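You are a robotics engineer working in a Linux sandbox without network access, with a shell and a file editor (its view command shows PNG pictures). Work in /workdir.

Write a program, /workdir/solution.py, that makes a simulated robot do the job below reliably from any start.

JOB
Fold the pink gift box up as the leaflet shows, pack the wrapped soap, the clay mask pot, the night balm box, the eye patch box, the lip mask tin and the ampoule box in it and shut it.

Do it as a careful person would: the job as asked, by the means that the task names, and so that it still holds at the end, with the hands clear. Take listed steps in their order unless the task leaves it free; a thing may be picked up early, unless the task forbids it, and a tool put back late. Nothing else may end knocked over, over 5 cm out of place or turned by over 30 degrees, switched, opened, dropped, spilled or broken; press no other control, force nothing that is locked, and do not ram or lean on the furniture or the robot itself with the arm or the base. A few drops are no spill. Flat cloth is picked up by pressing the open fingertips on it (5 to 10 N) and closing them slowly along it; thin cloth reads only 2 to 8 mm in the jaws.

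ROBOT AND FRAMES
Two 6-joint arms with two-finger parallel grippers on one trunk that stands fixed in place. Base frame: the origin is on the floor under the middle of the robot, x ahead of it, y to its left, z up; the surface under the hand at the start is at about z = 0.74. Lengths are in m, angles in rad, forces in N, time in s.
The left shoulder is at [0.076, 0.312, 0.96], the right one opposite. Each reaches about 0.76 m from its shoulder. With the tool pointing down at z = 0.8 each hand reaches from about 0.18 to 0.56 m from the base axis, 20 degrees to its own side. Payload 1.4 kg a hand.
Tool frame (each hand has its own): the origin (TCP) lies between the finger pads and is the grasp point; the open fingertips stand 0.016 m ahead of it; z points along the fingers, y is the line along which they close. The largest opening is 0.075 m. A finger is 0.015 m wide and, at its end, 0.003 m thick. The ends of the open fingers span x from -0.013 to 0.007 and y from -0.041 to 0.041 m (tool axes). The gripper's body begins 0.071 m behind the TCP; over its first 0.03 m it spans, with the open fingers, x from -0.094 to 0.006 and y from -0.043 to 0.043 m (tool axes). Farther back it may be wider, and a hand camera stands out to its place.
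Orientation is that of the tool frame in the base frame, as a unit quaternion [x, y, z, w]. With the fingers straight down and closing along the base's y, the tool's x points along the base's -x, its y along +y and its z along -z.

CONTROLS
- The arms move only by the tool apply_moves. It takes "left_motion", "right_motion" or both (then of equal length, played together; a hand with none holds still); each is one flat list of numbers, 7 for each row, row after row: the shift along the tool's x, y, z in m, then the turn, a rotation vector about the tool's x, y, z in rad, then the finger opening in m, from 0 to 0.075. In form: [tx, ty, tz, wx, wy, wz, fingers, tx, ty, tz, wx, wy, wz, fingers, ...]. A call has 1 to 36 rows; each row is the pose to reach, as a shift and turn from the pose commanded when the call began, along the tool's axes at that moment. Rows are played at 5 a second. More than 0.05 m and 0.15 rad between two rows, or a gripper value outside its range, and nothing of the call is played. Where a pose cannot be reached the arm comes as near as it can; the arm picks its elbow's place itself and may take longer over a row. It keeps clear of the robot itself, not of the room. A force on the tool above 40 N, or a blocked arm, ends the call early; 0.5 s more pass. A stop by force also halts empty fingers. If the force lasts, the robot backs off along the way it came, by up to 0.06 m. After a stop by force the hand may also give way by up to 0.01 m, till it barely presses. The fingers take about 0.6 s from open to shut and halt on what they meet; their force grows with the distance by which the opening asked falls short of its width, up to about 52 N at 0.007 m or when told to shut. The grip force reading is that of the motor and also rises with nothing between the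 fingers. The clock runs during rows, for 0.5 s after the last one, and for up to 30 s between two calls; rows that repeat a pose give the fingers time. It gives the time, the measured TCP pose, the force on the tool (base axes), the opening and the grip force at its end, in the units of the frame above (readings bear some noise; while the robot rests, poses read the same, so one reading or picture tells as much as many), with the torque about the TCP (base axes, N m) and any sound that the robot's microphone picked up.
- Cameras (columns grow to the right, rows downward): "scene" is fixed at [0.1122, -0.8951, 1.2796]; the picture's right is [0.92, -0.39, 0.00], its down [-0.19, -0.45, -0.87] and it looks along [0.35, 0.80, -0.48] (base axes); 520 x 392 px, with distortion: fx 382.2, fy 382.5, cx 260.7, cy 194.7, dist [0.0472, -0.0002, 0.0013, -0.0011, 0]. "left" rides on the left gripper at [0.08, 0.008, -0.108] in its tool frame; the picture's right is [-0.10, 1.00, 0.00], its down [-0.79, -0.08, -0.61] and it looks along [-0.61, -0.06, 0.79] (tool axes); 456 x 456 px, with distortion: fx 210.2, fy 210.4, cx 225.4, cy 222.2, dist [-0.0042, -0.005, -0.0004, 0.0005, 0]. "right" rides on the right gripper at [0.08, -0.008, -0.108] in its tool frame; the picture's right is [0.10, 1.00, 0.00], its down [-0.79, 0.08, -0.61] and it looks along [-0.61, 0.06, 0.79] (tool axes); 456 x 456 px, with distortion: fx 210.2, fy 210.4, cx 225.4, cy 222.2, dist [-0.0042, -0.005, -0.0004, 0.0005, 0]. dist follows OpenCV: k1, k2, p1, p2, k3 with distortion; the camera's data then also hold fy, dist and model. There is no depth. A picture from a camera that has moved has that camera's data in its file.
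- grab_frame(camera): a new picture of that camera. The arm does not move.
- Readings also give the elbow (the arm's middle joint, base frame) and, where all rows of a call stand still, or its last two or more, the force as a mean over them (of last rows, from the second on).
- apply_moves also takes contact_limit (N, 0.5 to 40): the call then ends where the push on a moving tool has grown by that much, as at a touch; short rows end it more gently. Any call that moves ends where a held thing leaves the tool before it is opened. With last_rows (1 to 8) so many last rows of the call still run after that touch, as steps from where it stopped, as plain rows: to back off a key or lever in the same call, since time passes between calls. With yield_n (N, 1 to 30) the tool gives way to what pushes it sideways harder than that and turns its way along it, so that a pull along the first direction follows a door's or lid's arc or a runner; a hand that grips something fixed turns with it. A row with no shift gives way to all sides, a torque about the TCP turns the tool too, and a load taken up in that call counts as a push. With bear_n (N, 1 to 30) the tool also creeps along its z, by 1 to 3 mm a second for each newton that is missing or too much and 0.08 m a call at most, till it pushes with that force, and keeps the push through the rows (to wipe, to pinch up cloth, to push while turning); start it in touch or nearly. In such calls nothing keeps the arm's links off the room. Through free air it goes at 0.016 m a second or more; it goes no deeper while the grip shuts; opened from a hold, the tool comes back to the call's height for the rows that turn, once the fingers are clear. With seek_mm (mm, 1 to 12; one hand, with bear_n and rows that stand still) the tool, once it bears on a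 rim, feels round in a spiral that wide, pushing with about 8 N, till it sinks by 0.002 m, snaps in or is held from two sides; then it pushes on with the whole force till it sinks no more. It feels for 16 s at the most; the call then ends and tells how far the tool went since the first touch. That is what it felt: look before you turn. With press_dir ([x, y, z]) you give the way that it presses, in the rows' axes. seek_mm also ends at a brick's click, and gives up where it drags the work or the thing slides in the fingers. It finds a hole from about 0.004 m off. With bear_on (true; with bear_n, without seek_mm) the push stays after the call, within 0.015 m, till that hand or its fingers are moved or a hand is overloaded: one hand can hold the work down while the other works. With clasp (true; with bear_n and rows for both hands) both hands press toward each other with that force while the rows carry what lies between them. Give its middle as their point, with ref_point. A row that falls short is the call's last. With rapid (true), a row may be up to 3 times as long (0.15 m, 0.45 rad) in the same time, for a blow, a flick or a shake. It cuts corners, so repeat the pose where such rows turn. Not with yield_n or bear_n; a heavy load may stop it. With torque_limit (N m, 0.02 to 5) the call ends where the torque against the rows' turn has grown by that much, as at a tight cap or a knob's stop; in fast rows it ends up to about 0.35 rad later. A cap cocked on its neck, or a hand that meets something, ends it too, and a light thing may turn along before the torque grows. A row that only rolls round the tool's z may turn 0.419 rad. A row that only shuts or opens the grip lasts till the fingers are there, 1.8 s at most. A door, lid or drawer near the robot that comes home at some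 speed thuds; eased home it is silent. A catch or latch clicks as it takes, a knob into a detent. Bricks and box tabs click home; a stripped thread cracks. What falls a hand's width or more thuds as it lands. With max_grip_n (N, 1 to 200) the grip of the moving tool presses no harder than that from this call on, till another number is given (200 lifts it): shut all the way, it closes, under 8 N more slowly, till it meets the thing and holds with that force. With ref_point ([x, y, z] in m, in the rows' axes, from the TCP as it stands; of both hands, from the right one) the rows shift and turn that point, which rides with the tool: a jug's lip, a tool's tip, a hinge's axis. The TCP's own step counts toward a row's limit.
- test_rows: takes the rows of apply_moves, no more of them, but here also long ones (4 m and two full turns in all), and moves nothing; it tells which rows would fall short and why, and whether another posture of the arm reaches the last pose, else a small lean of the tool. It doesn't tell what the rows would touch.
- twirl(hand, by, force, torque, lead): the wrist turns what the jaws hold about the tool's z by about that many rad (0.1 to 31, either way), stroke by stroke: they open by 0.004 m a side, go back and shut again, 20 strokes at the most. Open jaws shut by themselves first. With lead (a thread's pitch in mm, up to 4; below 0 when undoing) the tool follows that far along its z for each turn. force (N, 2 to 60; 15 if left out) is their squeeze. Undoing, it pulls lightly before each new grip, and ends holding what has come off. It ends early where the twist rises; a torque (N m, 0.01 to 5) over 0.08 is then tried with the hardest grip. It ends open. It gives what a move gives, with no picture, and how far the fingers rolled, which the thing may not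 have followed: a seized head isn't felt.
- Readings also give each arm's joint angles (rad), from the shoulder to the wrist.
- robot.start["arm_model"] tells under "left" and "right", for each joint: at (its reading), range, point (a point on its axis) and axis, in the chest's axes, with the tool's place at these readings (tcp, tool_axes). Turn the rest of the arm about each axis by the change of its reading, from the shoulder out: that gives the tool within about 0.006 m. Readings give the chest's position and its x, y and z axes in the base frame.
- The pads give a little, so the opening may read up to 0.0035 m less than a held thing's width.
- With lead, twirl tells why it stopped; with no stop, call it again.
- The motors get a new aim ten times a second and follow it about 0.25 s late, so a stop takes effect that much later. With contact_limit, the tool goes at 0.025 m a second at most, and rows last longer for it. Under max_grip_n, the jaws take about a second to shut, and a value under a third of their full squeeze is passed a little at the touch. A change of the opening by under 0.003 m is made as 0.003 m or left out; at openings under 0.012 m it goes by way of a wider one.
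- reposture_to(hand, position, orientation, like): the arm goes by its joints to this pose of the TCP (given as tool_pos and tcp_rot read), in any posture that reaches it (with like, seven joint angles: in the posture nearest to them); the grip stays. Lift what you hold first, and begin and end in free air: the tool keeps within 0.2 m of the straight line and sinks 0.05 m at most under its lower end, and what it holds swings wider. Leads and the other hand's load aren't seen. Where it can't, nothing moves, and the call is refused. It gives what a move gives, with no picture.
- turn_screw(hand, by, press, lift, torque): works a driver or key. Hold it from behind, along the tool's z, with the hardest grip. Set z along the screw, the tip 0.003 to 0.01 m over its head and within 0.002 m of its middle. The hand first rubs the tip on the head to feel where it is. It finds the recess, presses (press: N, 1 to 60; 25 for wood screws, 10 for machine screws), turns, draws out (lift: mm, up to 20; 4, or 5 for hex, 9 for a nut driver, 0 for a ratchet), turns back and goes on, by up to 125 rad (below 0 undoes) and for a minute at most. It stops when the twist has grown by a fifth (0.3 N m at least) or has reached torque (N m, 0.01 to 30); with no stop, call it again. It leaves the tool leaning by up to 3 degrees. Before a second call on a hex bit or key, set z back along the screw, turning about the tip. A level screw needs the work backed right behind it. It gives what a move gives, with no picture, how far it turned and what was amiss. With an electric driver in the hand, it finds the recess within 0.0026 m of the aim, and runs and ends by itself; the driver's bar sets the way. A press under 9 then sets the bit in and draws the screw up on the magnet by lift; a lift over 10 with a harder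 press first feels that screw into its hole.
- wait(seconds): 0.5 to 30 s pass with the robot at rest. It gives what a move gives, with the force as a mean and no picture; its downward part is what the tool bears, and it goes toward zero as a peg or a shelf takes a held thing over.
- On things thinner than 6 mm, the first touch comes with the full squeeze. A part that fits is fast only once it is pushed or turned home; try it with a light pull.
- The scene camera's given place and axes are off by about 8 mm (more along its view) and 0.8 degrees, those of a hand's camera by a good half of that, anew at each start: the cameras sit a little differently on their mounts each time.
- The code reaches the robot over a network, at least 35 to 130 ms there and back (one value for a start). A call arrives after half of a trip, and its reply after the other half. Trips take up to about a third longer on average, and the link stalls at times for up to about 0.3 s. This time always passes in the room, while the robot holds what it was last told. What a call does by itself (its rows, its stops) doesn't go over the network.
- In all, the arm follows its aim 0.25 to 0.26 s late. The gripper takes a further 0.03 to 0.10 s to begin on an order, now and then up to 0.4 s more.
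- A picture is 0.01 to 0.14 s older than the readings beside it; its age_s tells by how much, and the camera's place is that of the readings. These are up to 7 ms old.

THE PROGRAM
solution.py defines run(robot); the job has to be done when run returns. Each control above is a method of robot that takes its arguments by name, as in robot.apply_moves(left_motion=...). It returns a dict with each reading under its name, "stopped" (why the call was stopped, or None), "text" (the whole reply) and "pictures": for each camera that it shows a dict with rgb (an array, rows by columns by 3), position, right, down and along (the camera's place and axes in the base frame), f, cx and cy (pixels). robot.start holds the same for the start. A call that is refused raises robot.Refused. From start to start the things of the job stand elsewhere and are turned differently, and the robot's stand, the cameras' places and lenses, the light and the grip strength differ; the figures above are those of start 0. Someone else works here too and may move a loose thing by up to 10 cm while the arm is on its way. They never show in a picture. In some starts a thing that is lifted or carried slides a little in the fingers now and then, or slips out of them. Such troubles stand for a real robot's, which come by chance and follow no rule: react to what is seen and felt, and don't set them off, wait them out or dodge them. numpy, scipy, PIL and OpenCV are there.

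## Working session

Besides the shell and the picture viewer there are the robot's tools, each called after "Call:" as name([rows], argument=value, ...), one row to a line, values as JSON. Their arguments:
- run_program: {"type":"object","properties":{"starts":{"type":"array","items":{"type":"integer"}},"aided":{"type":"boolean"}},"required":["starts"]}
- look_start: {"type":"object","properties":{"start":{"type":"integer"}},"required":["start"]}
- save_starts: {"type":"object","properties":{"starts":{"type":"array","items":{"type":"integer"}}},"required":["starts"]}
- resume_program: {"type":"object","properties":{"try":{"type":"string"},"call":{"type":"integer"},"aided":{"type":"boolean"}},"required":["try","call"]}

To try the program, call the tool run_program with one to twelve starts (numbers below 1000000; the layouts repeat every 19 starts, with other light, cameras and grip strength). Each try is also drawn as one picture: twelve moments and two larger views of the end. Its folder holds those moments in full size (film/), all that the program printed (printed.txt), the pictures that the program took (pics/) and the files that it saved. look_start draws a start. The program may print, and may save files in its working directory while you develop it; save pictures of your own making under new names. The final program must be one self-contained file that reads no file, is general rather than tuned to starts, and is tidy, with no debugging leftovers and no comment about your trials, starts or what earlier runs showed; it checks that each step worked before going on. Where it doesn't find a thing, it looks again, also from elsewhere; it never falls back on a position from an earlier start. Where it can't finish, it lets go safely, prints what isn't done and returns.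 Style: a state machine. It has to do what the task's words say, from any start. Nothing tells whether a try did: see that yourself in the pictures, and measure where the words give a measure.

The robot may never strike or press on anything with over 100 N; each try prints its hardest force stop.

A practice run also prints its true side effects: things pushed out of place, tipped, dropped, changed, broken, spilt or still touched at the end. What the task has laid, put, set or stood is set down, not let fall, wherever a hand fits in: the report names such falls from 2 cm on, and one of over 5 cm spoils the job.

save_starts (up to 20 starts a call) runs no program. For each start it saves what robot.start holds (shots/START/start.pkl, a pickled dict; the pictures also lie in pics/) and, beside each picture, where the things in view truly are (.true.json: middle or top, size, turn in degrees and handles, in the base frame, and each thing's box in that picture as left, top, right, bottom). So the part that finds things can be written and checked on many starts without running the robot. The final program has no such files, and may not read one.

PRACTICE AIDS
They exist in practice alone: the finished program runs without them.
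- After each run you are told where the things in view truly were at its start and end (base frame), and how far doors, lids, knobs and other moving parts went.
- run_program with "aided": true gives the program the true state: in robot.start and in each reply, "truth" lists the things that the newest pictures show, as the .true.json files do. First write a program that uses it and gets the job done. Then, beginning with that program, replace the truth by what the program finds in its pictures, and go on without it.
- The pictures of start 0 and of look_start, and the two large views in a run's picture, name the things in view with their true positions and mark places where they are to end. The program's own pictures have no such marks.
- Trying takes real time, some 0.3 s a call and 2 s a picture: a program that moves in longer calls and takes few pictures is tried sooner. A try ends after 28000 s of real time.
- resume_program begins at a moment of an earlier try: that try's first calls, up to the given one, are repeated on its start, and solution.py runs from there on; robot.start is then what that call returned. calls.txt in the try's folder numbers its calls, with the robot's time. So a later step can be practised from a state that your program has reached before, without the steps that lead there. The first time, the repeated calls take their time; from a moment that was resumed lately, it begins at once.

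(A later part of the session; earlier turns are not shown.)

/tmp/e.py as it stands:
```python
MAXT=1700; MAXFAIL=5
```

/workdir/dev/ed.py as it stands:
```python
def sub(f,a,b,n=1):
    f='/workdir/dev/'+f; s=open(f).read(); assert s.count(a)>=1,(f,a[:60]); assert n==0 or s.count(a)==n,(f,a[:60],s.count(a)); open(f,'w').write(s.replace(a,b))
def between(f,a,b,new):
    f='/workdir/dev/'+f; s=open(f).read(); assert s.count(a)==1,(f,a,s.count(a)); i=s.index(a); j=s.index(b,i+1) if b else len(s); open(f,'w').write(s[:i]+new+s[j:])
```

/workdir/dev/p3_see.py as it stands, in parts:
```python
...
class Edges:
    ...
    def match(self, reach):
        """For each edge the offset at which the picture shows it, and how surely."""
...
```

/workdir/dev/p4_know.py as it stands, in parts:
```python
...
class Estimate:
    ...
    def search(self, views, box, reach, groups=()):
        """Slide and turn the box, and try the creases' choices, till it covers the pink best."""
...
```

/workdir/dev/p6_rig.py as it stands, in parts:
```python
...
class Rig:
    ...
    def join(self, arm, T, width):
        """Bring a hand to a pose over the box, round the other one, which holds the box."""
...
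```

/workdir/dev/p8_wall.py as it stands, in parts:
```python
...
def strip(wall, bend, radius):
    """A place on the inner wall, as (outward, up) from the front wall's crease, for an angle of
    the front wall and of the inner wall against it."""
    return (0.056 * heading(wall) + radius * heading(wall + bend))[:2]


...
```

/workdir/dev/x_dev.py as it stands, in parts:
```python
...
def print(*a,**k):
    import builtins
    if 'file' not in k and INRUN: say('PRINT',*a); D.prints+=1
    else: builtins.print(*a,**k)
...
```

Call:
run_program(starts=[0,1,2,3,4,6,7,8], aided=true)

```text
start 0: the program ran to its end; ended at 1702 s after 1112 calls; force stops 0; side effects: gift box back is still touched; gift box lid is still touched; picture: runs/072_start0/film.png
truly, at the start (base frame, m): pink gift box middle [0.423, -0.202, 0.741], turned -176.0 degrees; wrapped soap middle [0.517, 0.177, 0.755], turned -103.0 degrees; pink gift box inside top [0.423, -0.203, 0.742], turned -176.0 degrees; clay mask pot middle [0.505, 0.088, 0.755], turned -86.0 degrees; night balm box middle [0.585, 0.077, 0.755], turned -104.0 degrees; eye patch box middle [0.438, 0.188, 0.754], turned -94.0 degrees; lip mask tin middle [0.426, 0.099, 0.753], turned -107.0 degrees; ampoule box middle [0.597, 0.166, 0.753], turned -95.0 degrees; pink gift box right front ear middle [0.294, -0.11, 0.741], turned to -0.0 degrees (shut 90.0, open 0.0); pink gift box inner wall middle [0.411, -0.045, 0.741], turned to -0.0 degrees (shut 90.0, open 0.0); pink gift box wall top middle [0.414, -0.073, 0.741], turned to -0.0 degrees (shut 90.0, open 0.0); pink gift box front wall middle [0.416, -0.101, 0.741], turned to -0.0 degrees (shut 90.0, open 0.0); pink gift box right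 side middle [0.301, -0.211, 0.741], turned to 0.0 degrees (shut 90.0, open 0.0); pink gift box right back ear middle [0.309, -0.31, 0.741], turned to 0.0 degrees (shut 90.0, open 0.0); pink gift box left front ear middle [0.537, -0.092, 0.741], turned to -0.0 degrees (shut 90.0, open 0.0); pink gift box back wall middle [0.43, -0.302, 0.741], turned to -0.0 degrees (shut 90.0, open 0.0)
truly, at the end (base frame, m): pink gift box middle [0.391, -0.01, 0.758], turned 170.0 degrees; wrapped soap middle [0.524, 0.186, 0.755], turned -105.0 degrees; pink gift box inside top [0.391, -0.011, 0.759], turned 170.0 degrees; clay mask pot middle [0.509, 0.097, 0.755], turned -88.0 degrees; night balm box middle [0.588, 0.084, 0.755], turned -106.0 degrees; eye patch box middle [0.445, 0.2, 0.754], turned -96.0 degrees; lip mask tin middle [0.43, 0.111, 0.753], turned -109.0 degrees; ampoule box middle [0.603, 0.173, 0.753], turned -97.0 degrees; pink gift box back wall middle [0.378, -0.084, 0.8], turned to 72.0 degrees (shut 90.0, open 0.0); pink gift box left back ear middle [0.447, -0.085, 0.798], turned to 91.9 degrees (shut 90.0, open 0.0); pink gift box lid middle [0.377, -0.092, 0.897], turned to 0.4 degrees (shut 90.0, open 0.0); pink gift box right back ear middle [0.313, -0.062, 0.798], turned to 91.0 degrees (shut 90.0, open 0.0); pink gift box left lid wing middle [0.47, -0.089, 0.902], turned to 94.1 degrees (shut 90.0, open 0.0); pink gift box right lid wing middle [0.29, -0.057, 0.902], turned to 91.6 degrees (shut 90.0, open 0.0); pink gift box left side middle [0.486, -0.021, 0.783], turned to 91.4 degrees (shut 90.0, open 0.0); pink gift box right side middle [0.298, 0.012, 0.783], turned to 90.3 degrees (shut 90.0, open 0.0)
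truly, parts that move: pink gift box right front ear turns from 90 (shut) to 0 (open) degrees: -0 at the start, -37.7 to 145.4 on the way, 89.6 at the end; pink gift box inner wall turns from 90 (shut) to 0 (open) degrees: -0 at the start, -0 to 156.5 on the way, 91.4 at the end; pink gift box wall top turns from 90 (shut) to 0 (open) degrees: -0 at the start, -7 to 89.7 on the way, 87.8 at the end; pink gift box front wall turns from 90 (shut) to 0 (open) degrees: -0 at the start, -1.5 to 90.6 on the way, 89.5 at the end; pink gift box right side turns from 90 (shut) to 0 (open) degrees: 0 at the start, 0 to 156.3 on the way, 90.3 at the end; pink gift box right back ear turns from 90 (shut) to 0 (open) degrees: 0 at the start, -38.1 to 172 on the way, 91 at the end; pink gift box left front ear turns from 90 (shut) to 0 (open) degrees: -0 at the start, -28.1 to 143.4 on the way, 89.6 at the end; pink gift box back wall turns from 90 (shut) to 0 (open) degrees: -0 at the start, -1.5 to 72.4 on the way, 72 at the end

start 1: the program ran to its end; ended at 1701 s after 1057 calls; force stops 0; side effects: gift box is still touched; picture: runs/072_start1/film.png
truly, at the start (base frame, m): pink gift box middle [0.417, -0.141, 0.741], turned -180.0 degrees; wrapped soap middle [0.556, 0.212, 0.755], turned -93.0 degrees; pink gift box inside top [0.417, -0.143, 0.742], turned -180.0 degrees; clay mask pot middle [0.559, 0.123, 0.755], turned -76.0 degrees; night balm box middle [0.639, 0.125, 0.755], turned -94.0 degrees; eye patch box middle [0.476, 0.209, 0.754], turned -84.0 degrees; lip mask tin middle [0.479, 0.12, 0.753], turned -97.0 degrees; ampoule box middle [0.636, 0.215, 0.753], turned -85.0 degrees; pink gift box right front ear middle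 [0.294, -0.041, 0.741], turned to -0.0 degrees (shut 90.0, open 0.0); pink gift box right side middle [0.295, -0.142, 0.741], turned to -0.0 degrees (shut 90.0, open 0.0); pink gift box front wall middle [0.416, -0.041, 0.741], turned to -0.0 degrees (shut 90.0, open 0.0); pink gift box wall top middle [0.416, -0.012, 0.741], turned to -0.0 degrees (shut 90.0, open 0.0); pink gift box inner wall middle [0.416, 0.016, 0.741], turned to -0.0 degrees (shut 90.0, open 0.0); pink gift box right back ear middle [0.296, -0.242, 0.741], turned to 0.0 degrees (shut 90.0, open 0.0); goods tray middle [0.558, 0.167, 0.747], turned -88.0 degrees; pink gift box back wall middle [0.418, -0.242, 0.741], turned to -0.0 degrees (shut 90.0, open 0.0)
truly, at the end (base frame, m): pink gift box middle [0.405, -0.166, 0.741], turned 173.0 degrees; night balm box middle [0.639, 0.125, 0.755], turned -94.0 degrees; eye patch box middle [0.476, 0.209, 0.754], turned -84.0 degrees; lip mask tin middle [0.479, 0.12, 0.753], turned -97.0 degrees; pink gift box back wall middle [0.392, -0.266, 0.741], turned to 0.0 degrees (shut 90.0, open 0.0); pink gift box right back ear middle [0.324, -0.227, 0.77], turned to 92.4 degrees (shut 90.0, open 0.0); pink gift box left back ear middle [0.468, -0.245, 0.771], turned to 92.7 degrees (shut 90.0, open 0.0); pink gift box right side middle [0.306, -0.153, 0.767], turned to 83.0 degrees (shut 90.0, open 0.0); pink gift box left side middle [0.504, -0.179, 0.767], turned to 80.6 degrees (shut 90.0, open 0.0); pink gift box lid middle [0.379, -0.362, 0.741], turned to -0.0 degrees (shut 90.0, open 0.0); pink gift box right front ear middle [0.344, -0.079, 0.77], turned to 78.6 degrees (shut 90.0, open 0.0); pink gift box front wall middle [0.417, -0.071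, 0.757], turned to 37.1 degrees (shut 90.0, open 0.0); pink gift box left front ear middle [0.486, -0.098, 0.771], turned to 79.4 degrees (shut 90.0, open 0.0); pink gift box inner wall middle [0.418, -0.061, 0.797], turned to 84.5 degrees (shut 90.0, open 0.0); pink gift box right lid wing middle [0.267, -0.351, 0.741], turned to 0.7 degrees (shut 90.0, open 0.0); pink gift box left lid wing middle [0.49, -0.38, 0.741], turned to 0.0 degrees (shut 90.0, open 0.0)
truly, parts that move: pink gift box right front ear turns from 90 (shut) to 0 (open) degrees: -0 at the start, -55.6 to 143 on the way, 78.6 at the end; pink gift box right side turns from 90 (shut) to 0 (open) degrees: -0 at the start, -0 to 161.2 on the way, 83 at the end; pink gift box front wall turns from 90 (shut) to 0 (open) degrees: -0 at the start, -1.9 to 86 on the way, 37.1 at the end; pink gift box wall top turns from 90 (shut) to 0 (open) degrees: -0 at the start, -6.5 to 11.3 on the way, 0.8 at the end; pink gift box inner wall turns from 90 (shut) to 0 (open) degrees: -0 at the start, -0 to 156.4 on the way, 84.5 at the end; pink gift box right back ear turns from 90 (shut) to 0 (open) degrees: 0 at the start, -56 to 172 on the way, 92.4 at the end; pink gift box back wall turns from 90 (shut) to 0 (open) degrees: -0 at the start, -1.6 to 0.6 on the way, 0 at the end; pink gift box left side turns from 90 (shut) to 0 (open) degrees: 0 at the start, 0 to 151.3 on the way, 80.6 at the end

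start 2: the program ran to its end; ended at 43 s after 41 calls; force stops 0; side effects: gift box is still touched; picture: runs/072_start2/film.png
truly, at the start (base frame, m): pink gift box middle [0.385, -0.135, 0.741], turned 151.0 degrees; wrapped soap middle [0.51, 0.266, 0.755], turned -89.0 degrees; pink gift box inside top [0.384, -0.136, 0.742], turned 151.0 degrees; clay mask pot middle [0.519, 0.176, 0.755], turned -72.0 degrees; night balm box middle [0.598, 0.184, 0.755], turned -90.0 degrees; eye patch box middle [0.43, 0.258, 0.754], turned -80.0 degrees; lip mask tin middle [0.439, 0.168, 0.753], turned -93.0 degrees; ampoule box middle [0.59, 0.274, 0.753], turned -81.0 degrees; pink gift box right side middle [0.278, -0.076, 0.741], turned to 0.0 degrees (shut 90.0, open 0.0); pink gift box right front ear middle [0.327, 0.013, 0.741], turned to -0.0 degrees (shut 90.0, open 0.0); pink gift box right back ear middle [0.23, -0.164, 0.741], turned to 0.0 degrees (shut 90.0, open 0.0); pink gift box front wall middle [0.433, -0.047, 0.741], turned to -0.0 degrees (shut 90.0, open 0.0); pink gift box wall top middle [0.447, -0.022, 0.741], turned to -0.0 degrees (shut 90.0, open 0.0); pink gift box back wall middle [0.336, -0.223, 0.741], turned to -0.0 degrees (shut 90.0, open 0.0); pink gift box inner wall middle [0.46, 0.003, 0.741], turned to -0.0 degrees (shut 90.0, open 0.0); pink gift box right lid wing middle [0.189, -0.257, 0.741], turned to 0.0 degrees (shut 90.0, open 0.0)
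truly, at the end (base frame, m): pink gift box middle [0.429, -0.211, 0.741], turned 162.0 degrees; wrapped soap middle [0.51, 0.266, 0.755], turned -89.0 degrees; pink gift box inside top [0.429, -0.212, 0.742], turned 162.0 degrees; clay mask pot middle [0.519, 0.176, 0.755], turned -72.0 degrees; night balm box middle [0.598, 0.184, 0.755], turned -90.0 degrees; eye patch box middle [0.43, 0.258, 0.754], turned -80.0 degrees; lip mask tin middle [0.439, 0.168, 0.753], turned -93.0 degrees; ampoule box middle [0.59, 0.274, 0.753], turned -81.0 degrees; pink gift box front wall middle [0.461, -0.115, 0.741], turned to 0.1 degrees (shut 90.0, open 0.0); pink gift box back wall middle [0.397, -0.307, 0.741], turned to 0.0 degrees (shut 90.0, open 0.0); pink gift box left side middle [0.545, -0.25, 0.741], turned to 0.0 degrees (shut 90.0, open 0.0); pink gift box right side middle [0.313, -0.172, 0.741], turned to 0.1 degrees (shut 90.0, open 0.0); pink gift box wall top middle [0.47, -0.088, 0.741], turned to -0.0 degrees (shut 90.0, open 0.0); pink gift box inner wall middle [0.479, -0.062, 0.741], turned to -0.0 degrees (shut 90.0, open 0.0); pink gift box left front ear middle [0.577, -0.153, 0.741], turned to 0.0 degrees (shut 90.0, open 0.0); pink gift box left back ear middle [0.513, -0.344, 0.741], turned to 0.0 degrees (shut 90.0, open 0.0)
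truly, parts that move: pink gift box right side turns from 90 (shut) to 0 (open) degrees: 0 at the start, 0 to 0.1 on the way, 0.1 at the end; pink gift box right front ear turns from 90 (shut) to 0 (open) degrees: -0 at the start, -0 to -0 on the way, 0 at the end; pink gift box right back ear turns from 90 (shut) to 0 (open) degrees: 0 at the start, 0 to 0 on the way, 0 at the end; pink gift box front wall turns from 90 (shut) to 0 (open) degrees: -0 at the start, -0 to 0.1 on the way, 0.1 at the end; pink gift box wall top turns from 90 (shut) to 0 (open) degrees: -0 at the start, -0 to -0 on the way, -0 at the end; pink gift box back wall turns from 90 (shut) to 0 (open) degrees: -0 at the start, -0 to -0 on the way, 0 at the end; pink gift box inner wall turns from 90 (shut) to 0 (open) degrees: -0 at the start, -0 to -0 on the way, -0 at the end; pink gift box right lid wing turns from 90 (shut) to 0 (open) degrees: 0 at the start, 0 to 0 on the way, 0 at the end
solution.py:22: RuntimeWarning: invalid value encountered in divide
  return v / np.linalg.norm(v)
solution.py:149: RuntimeWarning: invalid value encountered in scalar divide
  shoulder = np.angle(span / (upper + fore * np.exp(1j * elbow)))

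start 3: the program ran to its end; ended at 1701 s after 1128 calls; force stops 0; side effects: none; picture: runs/072_start3/film.png
truly, at the start (base frame, m): pink gift box middle [0.382, -0.294, 0.741], turned -160.0 degrees; wrapped soap middle [0.455, 0.121, 0.755], turned -90.0 degrees; pink gift box inside top [0.382, -0.295, 0.742], turned -160.0 degrees; clay mask pot middle [0.463, 0.031, 0.755], turned -73.0 degrees; night balm box middle [0.542, 0.038, 0.755], turned -91.0 degrees; eye patch box middle [0.375, 0.114, 0.754], turned -81.0 degrees; lip mask tin middle [0.383, 0.025, 0.753], turned -94.0 degrees; ampoule box middle [0.535, 0.128, 0.753], turned -82.0 degrees; pink gift box inner wall middle [0.329, -0.146, 0.741], turned to -0.0 degrees (shut 90.0, open 0.0); pink gift box wall top middle [0.339, -0.172, 0.741], turned to -0.0 degrees (shut 90.0, open 0.0); pink gift box front wall middle [0.348, -0.199, 0.741], turned to -0.0 degrees (shut 90.0, open 0.0); pink gift box right front ear middle [0.233, -0.239, 0.741], turned to -0.0 degrees (shut 90.0, open 0.0); pink gift box right side middle [0.267, -0.335, 0.741], turned to 0.0 degrees (shut 90.0, open 0.0); pink gift box left front ear middle [0.462, -0.157, 0.741], turned to -0.0 degrees (shut 90.0, open 0.0); pink gift box left side middle [0.497, -0.253, 0.741], turned to 0.0 degrees (shut 90.0, open 0.0); pink gift box back wall middle [0.416, -0.389, 0.741], turned to -0.0 degrees (shut 90.0, open 0.0)
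truly, at the end (base frame, m): pink gift box middle [0.39, -0.164, 0.741], turned 167.0 degrees; wrapped soap middle [0.455, 0.121, 0.755], turned -90.0 degrees; pink gift box inside top [0.389, -0.165, 0.742], turned 167.0 degrees; clay mask pot middle [0.463, 0.031, 0.755], turned -73.0 degrees; night balm box middle [0.542, 0.038, 0.755], turned -91.0 degrees; eye patch box middle [0.375, 0.114, 0.754], turned -81.0 degrees; lip mask tin middle [0.383, 0.025, 0.753], turned -94.0 degrees; ampoule box middle [0.535, 0.128, 0.753], turned -82.0 degrees; pink gift box right side middle [0.292, -0.141, 0.767], turned to 81.4 degrees (shut 90.0, open 0.0); pink gift box right front ear middle [0.338, -0.072, 0.771], turned to 78.3 degrees (shut 90.0, open 0.0); pink gift box right back ear middle [0.303, -0.217, 0.771], turned to 91.4 degrees (shut 90.0, open 0.0); pink gift box inner wall middle [0.413, -0.066, 0.8], turned to 85.2 degrees (shut 90.0, open 0.0); pink gift box front wall middle [0.411, -0.073, 0.759], turned to 42.6 degrees (shut 90.0, open 0.0); pink gift box wall top middle [0.416, -0.053, 0.778], turned to -0.4 degrees (shut 90.0, open 0.0); pink gift box back wall middle [0.366, -0.262, 0.741], turned to -0.0 degrees (shut 90.0, open 0.0); pink gift box left front ear middle [0.479, -0.105, 0.772], turned to 78.6 degrees (shut 90.0, open 0.0)
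truly, parts that move: pink gift box inner wall turns from 90 (shut) to 0 (open) degrees: -0 at the start, -0.1 to 156.4 on the way, 85.2 at the end; pink gift box wall top turns from 90 (shut) to 0 (open) degrees: -0 at the start, -6.5 to 13 on the way, -0.4 at the end; pink gift box front wall turns from 90 (shut) to 0 (open) degrees: -0 at the start, -1.2 to 83.2 on the way, 42.6 at the end; pink gift box right front ear turns from 90 (shut) to 0 (open) degrees: -0 at the start, -36.4 to 141.2 on the way, 78.3 at the end; pink gift box right side turns from 90 (shut) to 0 (open) degrees: 0 at the start, 0 to 156.3 on the way, 81.4 at the end; pink gift box left front ear turns from 90 (shut) to 0 (open) degrees: -0 at the start, -28.3 to 143.9 on the way, 78.6 at the end; pink gift box left side turns from 90 (shut) to 0 (open) degrees: 0 at the start, 0 to 153.7 on the way, 78 at the end; pink gift box back wall turns from 90 (shut) to 0 (open) degrees: -0 at the start, -0.9 to 0.8 on the way, -0 at the end

start 4: the program ran to its end; ended at 1700 s after 1045 calls; force stops 3, the hardest at 56 N; side effects: none; picture: runs/072_start4/film.png
truly, at the start (base frame, m): pink gift box middle [0.374, -0.272, 0.741], turned 165.0 degrees; wrapped soap middle [0.525, 0.121, 0.755], turned -101.0 degrees; pink gift box inside top [0.374, -0.273, 0.742], turned 165.0 degrees; clay mask pot middle [0.515, 0.032, 0.755], turned -84.0 degrees; night balm box middle [0.595, 0.023, 0.755], turned -102.0 degrees; eye patch box middle [0.445, 0.13, 0.754], turned -92.0 degrees; lip mask tin middle [0.436, 0.04, 0.753], turned -105.0 degrees; ampoule box middle [0.604, 0.112, 0.753], turned -93.0 degrees; pink gift box right front ear middle [0.284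, -0.142, 0.741], turned to -0.0 degrees (shut 90.0, open 0.0); pink gift box right side middle [0.257, -0.239, 0.741], turned to -0.0 degrees (shut 90.0, open 0.0); pink gift box front wall middle [0.401, -0.175, 0.741], turned to -0.0 degrees (shut 90.0, open 0.0); pink gift box wall top middle [0.409, -0.147, 0.741], turned to -0.0 degrees (shut 90.0, open 0.0); pink gift box inner wall middle [0.416, -0.12, 0.741], turned to -0.0 degrees (shut 90.0, open 0.0); pink gift box right back ear middle [0.231, -0.336, 0.741], turned to 0.0 degrees (shut 90.0, open 0.0); pink gift box back wall middle [0.348, -0.369, 0.741], turned to -0.0 degrees (shut 90.0, open 0.0); pink gift box left front ear middle [0.519, -0.206, 0.741], turned to -0.0 degrees (shut 90.0, open 0.0)
truly, at the end (base frame, m): pink gift box middle [0.409, -0.157, 0.741], turned 170.0 degrees; wrapped soap middle [0.525, 0.121, 0.755], turned -101.0 degrees; pink gift box inside top [0.408, -0.158, 0.742], turned 170.0 degrees; clay mask pot middle [0.515, 0.032, 0.755], turned -84.0 degrees; night balm box middle [0.595, 0.023, 0.755], turned -102.0 degrees; lip mask tin middle [0.436, 0.04, 0.753], turned -105.0 degrees; ampoule box middle [0.604, 0.112, 0.753], turned -93.0 degrees; pink gift box right side middle [0.311, -0.139, 0.767], turned to 82.2 degrees (shut 90.0, open 0.0); pink gift box right front ear middle [0.352, -0.068, 0.77], turned to 79.5 degrees (shut 90.0, open 0.0); pink gift box right back ear middle [0.325, -0.215, 0.77], turned to 90.5 degrees (shut 90.0, open 0.0); pink gift box front wall middle [0.425, -0.065, 0.759], turned to 44.0 degrees (shut 90.0, open 0.0); pink gift box inner wall middle [0.426, -0.06, 0.8], turned to 87.6 degrees (shut 90.0, open 0.0); pink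 gift box wall top middle [0.428, -0.045, 0.779], turned to -0.7 degrees (shut 90.0, open 0.0); pink gift box back wall middle [0.391, -0.256, 0.741], turned to -0.1 degrees (shut 90.0, open 0.0); pink gift box left front ear middle [0.493, -0.093, 0.772], turned to 79.8 degrees (shut 90.0, open 0.0); pink gift box left back ear middle [0.468, -0.24, 0.771], turned to 90.9 degrees (shut 90.0, open 0.0)
truly, parts that move: pink gift box right front ear turns from 90 (shut) to 0 (open) degrees: -0 at the start, -46.5 to 144.6 on the way, 79.5 at the end; pink gift box right side turns from 90 (shut) to 0 (open) degrees: -0 at the start, -0 to 158.7 on the way, 82.2 at the end; pink gift box front wall turns from 90 (shut) to 0 (open) degrees: -0 at the start, -1.9 to 82.7 on the way, 44 at the end; pink gift box wall top turns from 90 (shut) to 0 (open) degrees: -0 at the start, -6.7 to 13.5 on the way, -0.7 at the end; pink gift box inner wall turns from 90 (shut) to 0 (open) degrees: -0 at the start, -0.2 to 156.4 on the way, 87.6 at the end; pink gift box right back ear turns from 90 (shut) to 0 (open) degrees: 0 at the start, -46.9 to 172 on the way, 90.5 at the end; pink gift box back wall turns from 90 (shut) to 0 (open) degrees: -0 at the start, -1.9 to 0.9 on the way, -0.1 at the end; pink gift box left front ear turns from 90 (shut) to 0 (open) degrees: -0 at the start, -18.4 to 145.9 on the way, 79.8 at the end

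start 6: the program ran to its end; ended at 1702 s after 1113 calls; force stops 0; side effects: gift box is still touched; gift box front is still touched; gift box roll is still touched; gift box inner is still touched; picture: runs/072_start6/film.png
truly, at the start (base frame, m): pink gift box middle [0.356, -0.243, 0.741], turned -179.0 degrees; wrapped soap middle [0.463, 0.184, 0.755], turned -93.0 degrees; pink gift box inside top [0.356, -0.244, 0.742], turned -179.0 degrees; clay mask pot middle [0.465, 0.095, 0.755], turned -76.0 degrees; night balm box middle [0.545, 0.097, 0.755], turned -94.0 degrees; eye patch box middle [0.383, 0.182, 0.754], turned -84.0 degrees; lip mask tin middle [0.385, 0.092, 0.753], turned -97.0 degrees; ampoule box middle [0.543, 0.187, 0.753], turned -85.0 degrees; pink gift box right front ear middle [0.233, -0.143, 0.741], turned to -0.0 degrees (shut 90.0, open 0.0); pink gift box inner wall middle [0.355, -0.086, 0.741], turned to -0.0 degrees (shut 90.0, open 0.0); pink gift box wall top middle [0.355, -0.114, 0.741], turned to -0.0 degrees (shut 90.0, open 0.0); pink gift box front wall middle [0.355, -0.142, 0.741], turned to -0.0 degrees (shut 90.0, open 0.0); pink gift box right side middle [0.234, -0.244, 0.741], turned to 0.0 degrees (shut 90.0, open 0.0); pink gift box left front ear middle [0.477, -0.14, 0.741], turned to -0.0 degrees (shut 90.0, open 0.0); pink gift box right back ear middle [0.236, -0.344, 0.741], turned to 0.0 degrees (shut 90.0, open 0.0); pink gift box left side middle [0.478, -0.242, 0.741], turned to 0.0 degrees (shut 90.0, open 0.0)
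truly, at the end (base frame, m): pink gift box middle [0.406, -0.207, 0.741], turned 175.0 degrees; wrapped soap middle [0.463, 0.184, 0.755], turned -93.0 degrees; pink gift box inside top [0.406, -0.208, 0.742], turned 175.0 degrees; night balm box middle [0.545, 0.097, 0.755], turned -94.0 degrees; eye patch box middle [0.383, 0.182, 0.754], turned -84.0 degrees; lip mask tin middle [0.385, 0.092, 0.753], turned -97.0 degrees; pink gift box inner wall middle [0.413, -0.121, 0.797], turned to 103.8 degrees (shut 90.0, open 0.0); pink gift box wall top middle [0.415, -0.099, 0.784], turned to -3.2 degrees (shut 90.0, open 0.0); pink gift box front wall middle [0.413, -0.117, 0.762], turned to 52.2 degrees (shut 90.0, open 0.0); pink gift box back wall middle [0.398, -0.308, 0.741], turned to 0.0 degrees (shut 90.0, open 0.0); pink gift box left back ear middle [0.474, -0.283, 0.771], turned to 94.1 degrees (shut 90.0, open 0.0); pink gift box right front ear middle [0.341, -0.125, 0.771], turned to 80.8 degrees (shut 90.0, open 0.0); pink gift box left front ear middle [0.484, -0.136, 0.772], turned to 80.9 degrees (shut 90.0, open 0.0); pink gift box right back ear middle [0.328, -0.272, 0.771], turned to 92.0 degrees (shut 90.0, open 0.0); pink gift box left side middle [0.507, -0.215, 0.767], turned to 79.7 degrees (shut 90.0, open 0.0); pink gift box right side middle [0.306, -0.199, 0.767], turned to 80.5 degrees (shut 90.0, open 0.0)
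truly, parts that move: pink gift box right front ear turns from 90 (shut) to 0 (open) degrees: -0 at the start, -45.6 to 146.4 on the way, 80.8 at the end; pink gift box inner wall turns from 90 (shut) to 0 (open) degrees: -0 at the start, -0 to 156.4 on the way, 103.8 at the end; pink gift box wall top turns from 90 (shut) to 0 (open) degrees: -0 at the start, -6.8 to 14 on the way, -3.2 at the end; pink gift box front wall turns from 90 (shut) to 0 (open) degrees: -0 at the start, -1.5 to 80.6 on the way, 52.2 at the end; pink gift box right side turns from 90 (shut) to 0 (open) degrees: 0 at the start, 0 to 158.7 on the way, 80.5 at the end; pink gift box left front ear turns from 90 (shut) to 0 (open) degrees: -0 at the start, -37 to 147.7 on the way, 80.9 at the end; pink gift box right back ear turns from 90 (shut) to 0 (open) degrees: 0 at the start, -46 to 172 on the way, 92 at the end; pink gift box left side turns from 90 (shut) to 0 (open) degrees: 0 at the start, 0 to 156.3 on the way, 79.7 at the end

start 7: the program ran to its end; ended at 1700 s after 1142 calls; force stops 0; side effects: gift box lid is still touched; picture: runs/072_start7/film.png
truly, at the start (base frame, m): pink gift box middle [0.457, -0.307, 0.741], turned -175.0 degrees; wrapped soap middle [0.512, 0.141, 0.755], turned -94.0 degrees; pink gift box inside top [0.457, -0.308, 0.742], turned -175.0 degrees; clay mask pot middle [0.515, 0.051, 0.755], turned -77.0 degrees; night balm box middle [0.595, 0.053, 0.755], turned -95.0 degrees; eye patch box middle [0.432, 0.139, 0.754], turned -85.0 degrees; lip mask tin middle [0.435, 0.049, 0.753], turned -98.0 degrees; ampoule box middle [0.592, 0.143, 0.753], turned -86.0 degrees; pink gift box right front ear middle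 [0.328, -0.216, 0.741], turned to -0.0 degrees (shut 90.0, open 0.0); pink gift box inner wall middle [0.444, -0.15, 0.741], turned to -0.0 degrees (shut 90.0, open 0.0); pink gift box wall top middle [0.447, -0.178, 0.741], turned to -0.0 degrees (shut 90.0, open 0.0); pink gift box front wall middle [0.449, -0.206, 0.741], turned to -0.0 degrees (shut 90.0, open 0.0); pink gift box right side middle [0.336, -0.317, 0.741], turned to 0.0 degrees (shut 90.0, open 0.0); pink gift box right back ear middle [0.344, -0.416, 0.741], turned to 0.0 degrees (shut 90.0, open 0.0); pink gift box left front ear middle [0.57, -0.196, 0.741], turned to -0.0 degrees (shut 90.0, open 0.0); pink gift box back wall middle [0.466, -0.407, 0.741], turned to -0.0 degrees (shut 90.0, open 0.0)
truly, at the end (base frame, m): pink gift box middle [0.333, -0.226, 0.741], turned -170.0 degrees; wrapped soap middle [0.514, 0.138, 0.755], turned -93.0 degrees; pink gift box inside top [0.333, -0.227, 0.742], turned -170.0 degrees; clay mask pot middle [0.517, 0.048, 0.755], turned -76.0 degrees; night balm box middle [0.597, 0.052, 0.755], turned -94.0 degrees; eye patch box middle [0.434, 0.135, 0.754], turned -84.0 degrees; lip mask tin middle [0.437, 0.045, 0.753], turned -97.0 degrees; ampoule box middle [0.594, 0.142, 0.753], turned -85.0 degrees; pink gift box lid flap middle [0.385, -0.512, 0.741], turned to 1.3 degrees (shut 90.0, open 0.0); pink gift box lid middle [0.369, -0.421, 0.741], turned to 0.0 degrees (shut 90.0, open 0.0); pink gift box right lid wing middle [0.28, -0.441, 0.761], turned to 94.2 degrees (shut 90.0, open 0.0); pink gift box left lid wing middle [0.461, -0.407, 0.761], turned to 87.0 degrees (shut 90.0, open 0.0); pink gift box back wall middle [0.351, -0.325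, 0.741], turned to -0.0 degrees (shut 90.0, open 0.0); pink gift box right back ear middle [0.278, -0.309, 0.767], turned to 91.5 degrees (shut 90.0, open 0.0); pink gift box left back ear middle [0.412, -0.284, 0.766], turned to 92.4 degrees (shut 90.0, open 0.0); pink gift box right side middle [0.238, -0.244, 0.767], turned to 89.2 degrees (shut 90.0, open 0.0)
truly, parts that move: pink gift box right front ear turns from 90 (shut) to 0 (open) degrees: -0 at the start, -33.7 to 142.6 on the way, 89.6 at the end; pink gift box inner wall turns from 90 (shut) to 0 (open) degrees: -0 at the start, -0 to 156.5 on the way, 91.2 at the end; pink gift box wall top turns from 90 (shut) to 0 (open) degrees: -0 at the start, -6.5 to 89.7 on the way, 88 at the end; pink gift box front wall turns from 90 (shut) to 0 (open) degrees: -0 at the start, -1.5 to 90.5 on the way, 89.5 at the end; pink gift box right side turns from 90 (shut) to 0 (open) degrees: 0 at the start, 0 to 155.3 on the way, 89.2 at the end; pink gift box right back ear turns from 90 (shut) to 0 (open) degrees: 0 at the start, -34 to 172 on the way, 91.5 at the end; pink gift box left front ear turns from 90 (shut) to 0 (open) degrees: -0 at the start, -31.8 to 146.1 on the way, 89.6 at the end; pink gift box back wall turns from 90 (shut) to 0 (open) degrees: -0 at the start, -1.2 to 0.7 on the way, -0 at the end

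start 8: the program ran to its end; ended at 773 s after 506 calls; force stops 4, the hardest at 48 N; side effects: none; picture: runs/072_start8/film.png
truly, at the start (base frame, m): pink gift box middle [0.49, -0.119, 0.741], turned 157.0 degrees; wrapped soap middle [0.626, 0.322, 0.755], turned -97.0 degrees; pink gift box inside top [0.49, -0.12, 0.742], turned 157.0 degrees; clay mask pot middle [0.624, 0.232, 0.755], turned -80.0 degrees; night balm box middle [0.704, 0.23, 0.755], turned -98.0 degrees; eye patch box middle [0.546, 0.324, 0.754], turned -88.0 degrees; lip mask tin middle [0.544, 0.234, 0.753], turned -101.0 degrees; ampoule box middle [0.706, 0.32, 0.753], turned -89.0 degrees; pink gift box right side middle [0.378, -0.072, 0.741], turned to -0.0 degrees (shut 90.0, open 0.0); pink gift box right back ear middle [0.34, -0.165, 0.741], turned to 0.0 degrees (shut 90.0, open 0.0); pink gift box right front ear middle [0.417, 0.021, 0.741], turned to -0.0 degrees (shut 90.0, open 0.0); pink gift box right lid wing middle [0.309, -0.261, 0.741], turned to 0.0 degrees (shut 90.0, open 0.0); pink gift box front wall middle [0.529, -0.026, 0.741], turned to -0.0 degrees (shut 90.0, open 0.0); pink gift box back wall middle [0.452, -0.212, 0.741], turned to -0.0 degrees (shut 90.0, open 0.0); pink gift box wall top middle [0.54, 0.0, 0.741], turned to 0.0 degrees (shut 90.0, open 0.0); pink gift box inner wall middle [0.551, 0.026, 0.741], turned to 0.0 degrees (shut 90.0, open 0.0)
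truly, at the end (base frame, m): pink gift box middle [0.147, -0.269, 0.148], turned 155.0 degrees; wrapped soap middle [0.626, 0.322, 0.755], turned -97.0 degrees; pink gift box inside top [0.146, -0.27, 0.149], turned 155.0 degrees; clay mask pot middle [0.624, 0.232, 0.755], turned -80.0 degrees; night balm box middle [0.704, 0.23, 0.755], turned -98.0 degrees; eye patch box middle [0.546, 0.324, 0.754], turned -88.0 degrees; lip mask tin middle [0.544, 0.234, 0.753], turned -101.0 degrees; ampoule box middle [0.706, 0.32, 0.753], turned -89.0 degrees; goods tray middle [0.625, 0.277, 0.747], turned -92.0 degrees
truly, parts that move: pink gift box right side turns from 90 (shut) to 0 (open) degrees: -0 at the start, -0 to 155.6 on the way, 84.4 at the end; pink gift box right back ear turns from 90 (shut) to 0 (open) degrees: 0 at the start, -35.6 to 0.1 on the way, -15.7 at the end; pink gift box right front ear turns from 90 (shut) to 0 (open) degrees: -0 at the start, -35.2 to 0.8 on the way, -15.2 at the end; pink gift box right lid wing turns from 90 (shut) to 0 (open) degrees: 0 at the start, 0 to 0.2 on the way, 0.2 at the end; pink gift box front wall turns from 90 (shut) to 0 (open) degrees: -0 at the start, -2.1 to 2.1 on the way, 0 at the end; pink gift box back wall turns from 90 (shut) to 0 (open) degrees: -0 at the start, -2.6 to 0.4 on the way, 0 at the end; pink gift box wall top turns from 90 (shut) to 0 (open) degrees: 0 at the start, -0.4 to 0.2 on the way, 0 at the end; pink gift box inner wall turns from 90 (shut) to 0 (open) degrees: 0 at the start, -0.4 to 0.1 on the way, -0 at the end
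```

```bash
cd /workdir
cat > dev/seq.sh <<'EOF'
#!/bin/bash
# seq.sh RUN : one line per start: strokes with the true outcome
python3 - "$1" <<'PY'
import sys,glob,re
for d in sorted(glob.glob('/workdir/runs/'+sys.argv[1]+'*')):
    o=[];cur=None
    for l in open(d+'/log.txt'):
        w=l.split()
        if len(w)<2 or not w[0].startswith('#'): continue
        if w[1]=='STROKE':
            m=re.match(r"\S+ STROKE (\w+) \[(.*?)\]",l); names=[''.join(x[0] for x in n.split()) if ' ' in n else n for n in re.findall(r"'(.*?)'",m[2])]
            if cur is None: cur=(m[1],names); o.append(m[1][:3]+':'+names[0][:4])
        elif w[1]=='LOOK' and cur:
            v=[re.search(r' '+n+r' (\S+)',l) for n in cur[1]]; o[-1]+='='+','.join(x[1].split('/')[-1].strip('?') if x else '0' for x in v)+('!' if w[2]=='BAD' else ''); cur=None
        elif w[1]=='SLIDE': o.append('>')
        elif w[1]=='TURN' and w[3]=='0': o.append(f'|{w[0]} {w[4]}')
        elif w[1]=='PRINT': o.append('<'+w[0]+' '+l.split(': ',1)[-1].strip()[:42]+'>')
        elif w[1] in('CRASH','END','NOROOM'): o.append(' '.join(w[:3]))
        elif w[1]=='SOUND': o.append('~'+w[2][:5])
    r=[]
    for x in o:
        if r and r[-1][0]==x: r[-1][1]+=1
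        else: r.append([x,1])
    print(d.split('/')[-1],' '.join(x+(f'*{n}' if n>1 else '') for x,n in r))
PY
EOF
chmod +x dev/seq.sh; dev/seq.sh 072; grep -A30 CRASH runs/072_start2/log.txt | grep -E "File|Error" | tail -8 | cut -c1-120
```

```text
072_start0 |#0 t=0 |#6 t=3 Cla:near=22 Sco:near=88 > Cla:far=16 Sco:far=88 |#111 t=156 For:nfe=80 > For:ffe=79 For:nbe=78 Squ:nbe=93 > For:fbe=80 Squ:fbe=93 |#287 t=488 Cla:inne=0 Cla:inne=16 Sco:inne=90 > Lif:fron=28,67 > Tuc:fron=34,-0,84 Tuc:fron=52,29,84 > Tuc:fron=52,42,72 > Tuc:fron ~click=90,88,91 |#690 t=1060 > Cla:nw=0 Cla:nw=11 >*2 Pin:nw <#769 the right hand was stopped: stopped in row>=40 > Pin:nw <#798 the right hand was stopped: stopped in row>=41 > Pin:nw=68 Cla:nw=69 Cla:nw=74 Cla:nw <#881 the right hand was stopped: stopped in row>=76 > Cla:nw=92 Cla:fw=30 Pin:fw=70 Cla:fw=94 Cla:flap=27 Cla:fw=94 Pin:flap=46 |#1027 t=1547 Hoi:back=20,-1 |#1054 t=1593*2 Shu:back <#1067 the box isn't where it was>=22,-1! > Shu:back <#1109 the box isn't where it was> #1112 END Enough('time')
072_start1 |#0 t=0 |#6 t=3 > Cla:near=19 Sco:near=92 > Cla:far=5 Cla:far=25 Sco:far=87 |#148 t=196 > For:nfe=79 > For:ffe=80 For:nbe=80 Squ:nbe=93 For:fbe=81 Squ:fbe=94 |#322 t=527 Cla:inne=0 Cla:inne=17 Sco:inne=90 > Lif:fron=28,66 > Tuc:fron=34,-1,83 > Tuc:fron=38,-0,84*2 > Tuc:fron=38,-0,84 > Tuc:fron=41,-1,84 > Tuc:fron=43,-1,85! >*2 Tuc:fron=41,-0,84 > Tuc:fron=43,-1,84 > Tuc:fron=43,-1,85 > Tuc:fron=39,-0,84 > Tuc:fron=38,0,84 >*2 Tuc:fron=41,0,84 > Tuc:fron=39,0,84 > Tuc:fron=36,1,83 > Tuc:fron=37,1,85 > Tuc:fron #1057 END Enough('time')
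072_start2 |#0 t=0 |#6 t=3 >*3 #41 CRASH Traceback
072_start3 |#0 t=0 |#6 t=2 Cla:near=5 Cla:near=25 Sco:near=88 Cla:far=8 Cla:far=23 Sco:far=88 |#136 t=182 > For:nfe=77 For:ffe=79 For:nbe=78 Squ:nbe=92 > For:fbe=80 Squ:fbe=93 |#316 t=504 Cla:inne=0 Cla:inne=19 Sco:inne=90 > Lif:fron=28,67 > Tuc:fron=34,-0,84 Tuc:fron=36,-1,85 > Tuc:fron=35,-0,84 > Tuc:fron=38,-0,85 > Tuc:fron=41,-1,85 > Tuc:fron=41,-0,85 > Tuc:fron=42,-0,85 > Tuc:fron=37,0,84 > Tuc:fron=38,0,85 > Tuc:fron=41,0,85 > Tuc:fron=45,-1,85 > Tuc:fron=45,-0,85 > Tuc:fron=45,-1,86 > Tuc:fron=43,-0,85 > Tuc:fron=42,-0,85 >*2 Tuc:fron=43,-0,85 >*3 Tuc:fron=43,-0,85 >*2 #1128 END Enough('time')
072_start4 |#0 t=0 |#6 t=3 > Cla:near=24 Sco:near=90 Cla:far=19 Sco:far=86 |#113 t=161 > For:nfe=79 For:ffe <#154 the left hand was stopped: stopped in row >=-5 > For:ffe=80 For:nbe=79 Squ:nbe=92 > For:fbe=79 Squ:fbe=79 Squ:fbe=93 |#327 t=573 Cla:inne <#340 the right hand was stopped: stopped in row>=1 Cla:inne <#367 the right hand was stopped: stopped in row>=7 Cla:inne=8 > Cla:inne=9 > Cla:inne=28 > Sco:inne=90 Lif:fron=26,69! > Tuc:fron=32,-0,81 Tuc:fron=31,0,86 > Tuc:fron=32,1,87 >*2 Tuc:fron=36,0,86 > Tuc:fron=34,1,87 > Tuc:fron=35,1,88 > Tuc:fron=38,-0,86 > Tuc:fron=39,0,87 > Tuc:fron=42,-0,87 > Tuc:fron=41,0,87 > Tuc:fron=42,-0,87 > Tuc:fron=44,-0,87 > Tuc:fron=46,-1,88 > #1045 END Enough('time')
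072_start6 |#0 t=0 |#6 t=2 > Cla:near=0 > Cla:near=5 Cla:near=21 > Sco:near=90 Cla:far=14 > Sco:far=89 |#188 t=250 > For:nfe=80 > For:ffe=81 For:nbe=78 Squ:nbe=93 > For:fbe=80 Squ:fbe=95 |#374 t=595 Cla:inne=0 Cla:inne=1 Cla:inne=14 Sco:inne=90 > Lif:fron=28,66 > Tuc:fron=36,-0,83 Tuc:fron=39,-1,84 Tuc:fron=40,-0,84 > Tuc:fron=41,-0,84 > Tuc:fron=41,-1,84 > Tuc:fron=42,-1,84 > Tuc:fron=42,-1,84 > Tuc:fron=42,-1,84 > Tuc:fron=43,-1,84 >*2 Tuc:fron=43,-0,84 > Tuc:fron=43,-1,84 > Tuc:fron=43,-1,84 > Tuc:fron=42,-1,84 > Tuc:fron=44,-1,84 > Tuc:fron=44,-1,84 > Tuc:fron #1113 END Enough('time')
072_start7 |#0 t=0 |#6 t=5 > Cla:near=20 Sco:near=87 > Cla:far=18 > Sco:far=88 |#133 t=186 > For:nfe=78 For:ffe=80 For:nbe=78 Squ:nbe=92 > For:fbe=80 Squ:fbe=93 |#301 t=500 Cla:inne=0 Cla:inne=3 Cla:inne=20 Sco:inne=90 > Lif:fron=28,67 > Tuc:fron=33,-0,85 > Tuc:fron=37,-0,84 Tuc:fron=39,-0,85 > Tuc:fron=40,-0,86 > Tuc:fron=42,-1,86 > Tuc:fron=40,-0,85 > Tuc:fron=42,-1,85 > Tuc:fron=43,-0,86 > Tuc:fron=43,-1,86 >*2 Tuc:fron=43,-0,86 > Tuc:fron=44,-1,86 > Tuc:fron ~click=90,88,91 |#940 t=1436 Cla:nw=0*2 > Cla:nw=3 > Cla:nw=23 > Pin:nw=64 Cla:nw=94 > Cla:fw=27 Pin:fw=70 Cla:fw=87 Cla:flap #1142 END Enough('time')
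072_start8 |#0 t=0 |#6 t=4 >*4 Cla:near=18 > Sco:near=20! Sco:near <#135 the box isn't where it was>=19 > Sco:near <#166 the left hand was stopped: stopped in row >=19 > Sco:near <#194 the left hand was stopped: stopped in row >=19 > Sco:near=19 > Sco:near=19 > Sco:near=90 > Cla:far=5 > Cla:far=27 Sco:far <#395 the left hand was stopped: stopped in row >=27 > Sco:far <#421 the left hand was stopped: stopped in row >=27 Sco:far ~thud, <#451 the box isn't where it was>=27! <#476 the box isn't seen as expected> <#499 the box isn't seen as expected> #506 END Enough('troubles')
  File "solution.py", line 2307, in run
  File "solution.py", line 2452, in _take_turn
  File "solution.py", line 2316, in take_turn
  File "solution.py", line 2349, in sides
  File "solution.py", line 1614, in claw_up
  File "solution.py", line 2462, in _perform
  File "solution.py", line 1528, in perform
  File "solution.py", line 1327, in station
```

```bash
cd /workdir; n=$(grep -n "STROKE Tuck" runs/072_start3/log.txt | head -1 | cut -d: -f1); sed -n "$n,+36p" runs/072_start3/log.txt | sed -e 's/np\.\(int\|float\)64//g' -e 's/\[[0-9 -]* y[-0-9]* t0\]//' -e 's/ n[bf]e=[0-9]*//g; s/ fbe=[0-9]*//g' | cut -c1-170 | grep -v "pin " | head -24
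```

```text
#430 STROKE Tuck ['front', 'top', 'inner'] (-1, -24, -0.06, (-25.0))
#431   travel<fly r tip [ 395 -258   81] err [-2 -3 -1] w 0.0 g 42 F [ 1 -1  1]  near=81 far=80 front=28 top=-1 inner=67 ffe=79
#432   touch<bear r tip [ 396 -257   14] err [-1 -2  1] w 0.0 g 42 F [0 0 3]  near=81 far=80 front=28 top=-1 inner=67
#433   settle<touch r tip [ 397 -255   12] err [ 0  0 -1] w 0.0 g 43 F [ 0 -2  3]  near=81 far=80 front=28 top=-1 inner=67
#434   touch<bear r tip [ 397 -254    3] err [0 1 0] w 0.0 g 42 F [0 0 5]  near=81 far=80 front=28 top=-1 inner=67
#435   touch<bear r tip [ 398 -253    2] err [1 3 2] w 0.0 g 42 F [-2 -2  7]  near=81 far=80 front=28 top=-1 inner=67
#436   touch<bear r tip [ 399 -252    2] err [2 4 3] w 0.0 g 42 F [-3 -1  9]  near=81 far=80 front=28 top=-1 inner=67
#438   travel<join l tip [422 -86 123] err [-2  2 -6] w 74.9 g 0 F [ 5 -4 -2]  near=81 far=80 front=28 top=-1 inner=67
#440 GLANCE good True 0.58 at 0.410 -0.195 -8 err [ 0.7  3.5 -0.3] near 82/81 far 83/80 front 27/28 inner 69/67 nfe 78/77 ffe 79/79 nbe 90/92 fbe 94/93 0.1s
#440 STROKE Tuck ['front', 'top', 'inner'] (-1, -24, -0.06, (-25.0))
#441   play<perform l tip [428 -81  39] err [-1  2  0] w 74.9 g 0 F [0 0 3]  near=81 far=80 front=28 top=-1 inner=67 ffe=79
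#442   play<perform l tip [ 420 -138   69] err [ 1  5 -2] w 74.9 g 0 F [-5  5  1]  near=79 far=79 front=74 top=-1 inner=68 ffe=86
#443   fold<play l tip [ 423 -133   51] err [2 0 1] w 57.4 g 1 F [-4  6  2]  near=79 far=79 front=68 top=-1 inner=68 ffe=84
#444   fold<play l tip [ 425 -122   45] err [  4  10 -10] w 49.8 g 17 F [3 0 0]  near=78 far=79 front=53 top=-4 inner=85 ffe=80
#445   fold<play l tip [ 424 -128   45] err [ 3  8 -4] w 49.8 g 17 F [-4  7  1]  near=78 far=79 front=59 top=-6 inner=85 ffe=82
#446   fold<play l tip [ 424 -123   45] err [  4  11 -10] w 49.8 g 17 F [5 0 0]  near=78 far=79 front=53 top=-5 inner=85 ffe=80
#447   fold<play l tip [ 423 -129   46] err [ 3  9 -4] w 49.8 g 16 F [-4  8  2]  near=78 far=79 front=60 top=-6 inner=85 ffe=82
#448   fold<play l tip [ 424 -124   45] err [  4  13 -10] w 49.8 g 17 F [4 3 3]  near=78 far=79 front=54 top=-5 inner=85 ffe=80
#449   fold<play l tip [ 423 -129   45] err [ 3 10 -4] w 49.8 g 17 F [-4 10  4]  near=78 far=79 front=60 top=-6 inner=85 ffe=82
#450   fold<play l tip [ 424 -124   44] err [  4  14 -11] w 49.8 g 17 F [2 5 5]  near=78 far=79 front=54 top=-5 inner=86 ffe=80
#451   play<perform l tip [433 -84 129] err [ 5 -1  0] w 74.9 g 0 F [-1 -1 -3]  near=78 far=78 front=34 inner=84 ffe=79
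#453   unpin<perform r tip [ 404 -254   79] err [6 1 0] w 0.0 g 42 F [ 0  0 -3]  near=78 far=78 front=34 inner=84 ffe=79
#453 TURN front_wall 5 t=697
#454   rise<fly r tip [ 401 -254   99] err [ 4  1 -1] w 0.0 g 42 F [ 0  0 -3]  near=78 far=78 front=34 inner=84 ffe=79
```

```bash
cd /workdir; for r in 047 051; do ls -d runs/$r*; done; awk '/^def main/,0' runs/051*/solution.py | head -70 | cut -c1-200
```

```text
runs/047_start5
runs/051_start5
def main(rig,extra):
    def show(arm): say('S',local(arm),f"w {rig.left.get('gripper_width')*1000:.1f} g {rig.left.get('grip_force'):.0f}",np.round(arm.get('force')),np.round(rig.left.get('force')),tv('front','top','inne
    L,R=rig.left,rig.right; side=-1
    best=None
    for ul,pitch in itertools.product((-0.06,-0.03,0.03,0.06),(0,25,-25,40,-40)):
        C=Crease(rig.box,'front',ul); TL=tool_at(C.point-0.0024*C.out+0.024*UP,C.grip(90,side,pitch))
        if not L.reaches(TL,0.005): continue
        PS=[];K=[]
        for u in (-0.075,-0.05,0.05,0.075):
            if abs(u-ul)<0.06: continue
            for d,t in itertools.product(range(0,360,15),TIPS):
                PS.append(tool_at(carry(rig.box.frame(),[u,0.0715,0.056]),upright(d,*t))); K.append((u,d,t))
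        PS=np.array(PS); g=arms_apart(L.kin.balls([TL]),R.kin.balls(PS[:,None]))
        sc=np.where(R.reaches(PS,0.005),np.minimum(g,0.03)-0.0004*np.array([math.hypot(*k[2]) for k in K])-0.0002*abs(pitch),-9); k=np.argmax(sc)
        if best is None or sc[k]>best[0]: best=(sc[k],g[k],ul,pitch,K[k],TL,PS[k])
    say(best[:5]); TL,TR=best[5:]
    L.move(width=0.014,hold=1,max_grip_n=200); L.move(TL,step=0.015,hold=1); L.settle(0.002); L.move(width=0,hold=3,max_grip_n=10); show(L)
    R.lift_off(); R.move(shifted(R.goal,0.09*UP)); say(R.gap(R.route(shifted(TR,0.04*UP))),R.kin.solve(TR),R.joints()); rig.join(R,shifted(TR,0.04*UP),0.0); R.move(shifted(TR,0.008*UP),hold=1); R.sett
    snap(rig,1)
    pt=carry(TR,TIP)
    for F in (5,10,15,20,25,30,35):
        R.move(R.pressing(TR,pt,F*UP),step=0.005,hold=2); show(R)
    L.move(width=0.012,hold=2,max_grip_n=200); show(R)
    L.move(width=0.0,hold=3,max_grip_n=10); show(R)
    R.lift_off(); show(R)
    L.move(width=0.04,hold=2,max_grip_n=200); show(L)
    L.move(shifted(L.goal,0.06*UP)); show(L)
    snap(rig,1)
```

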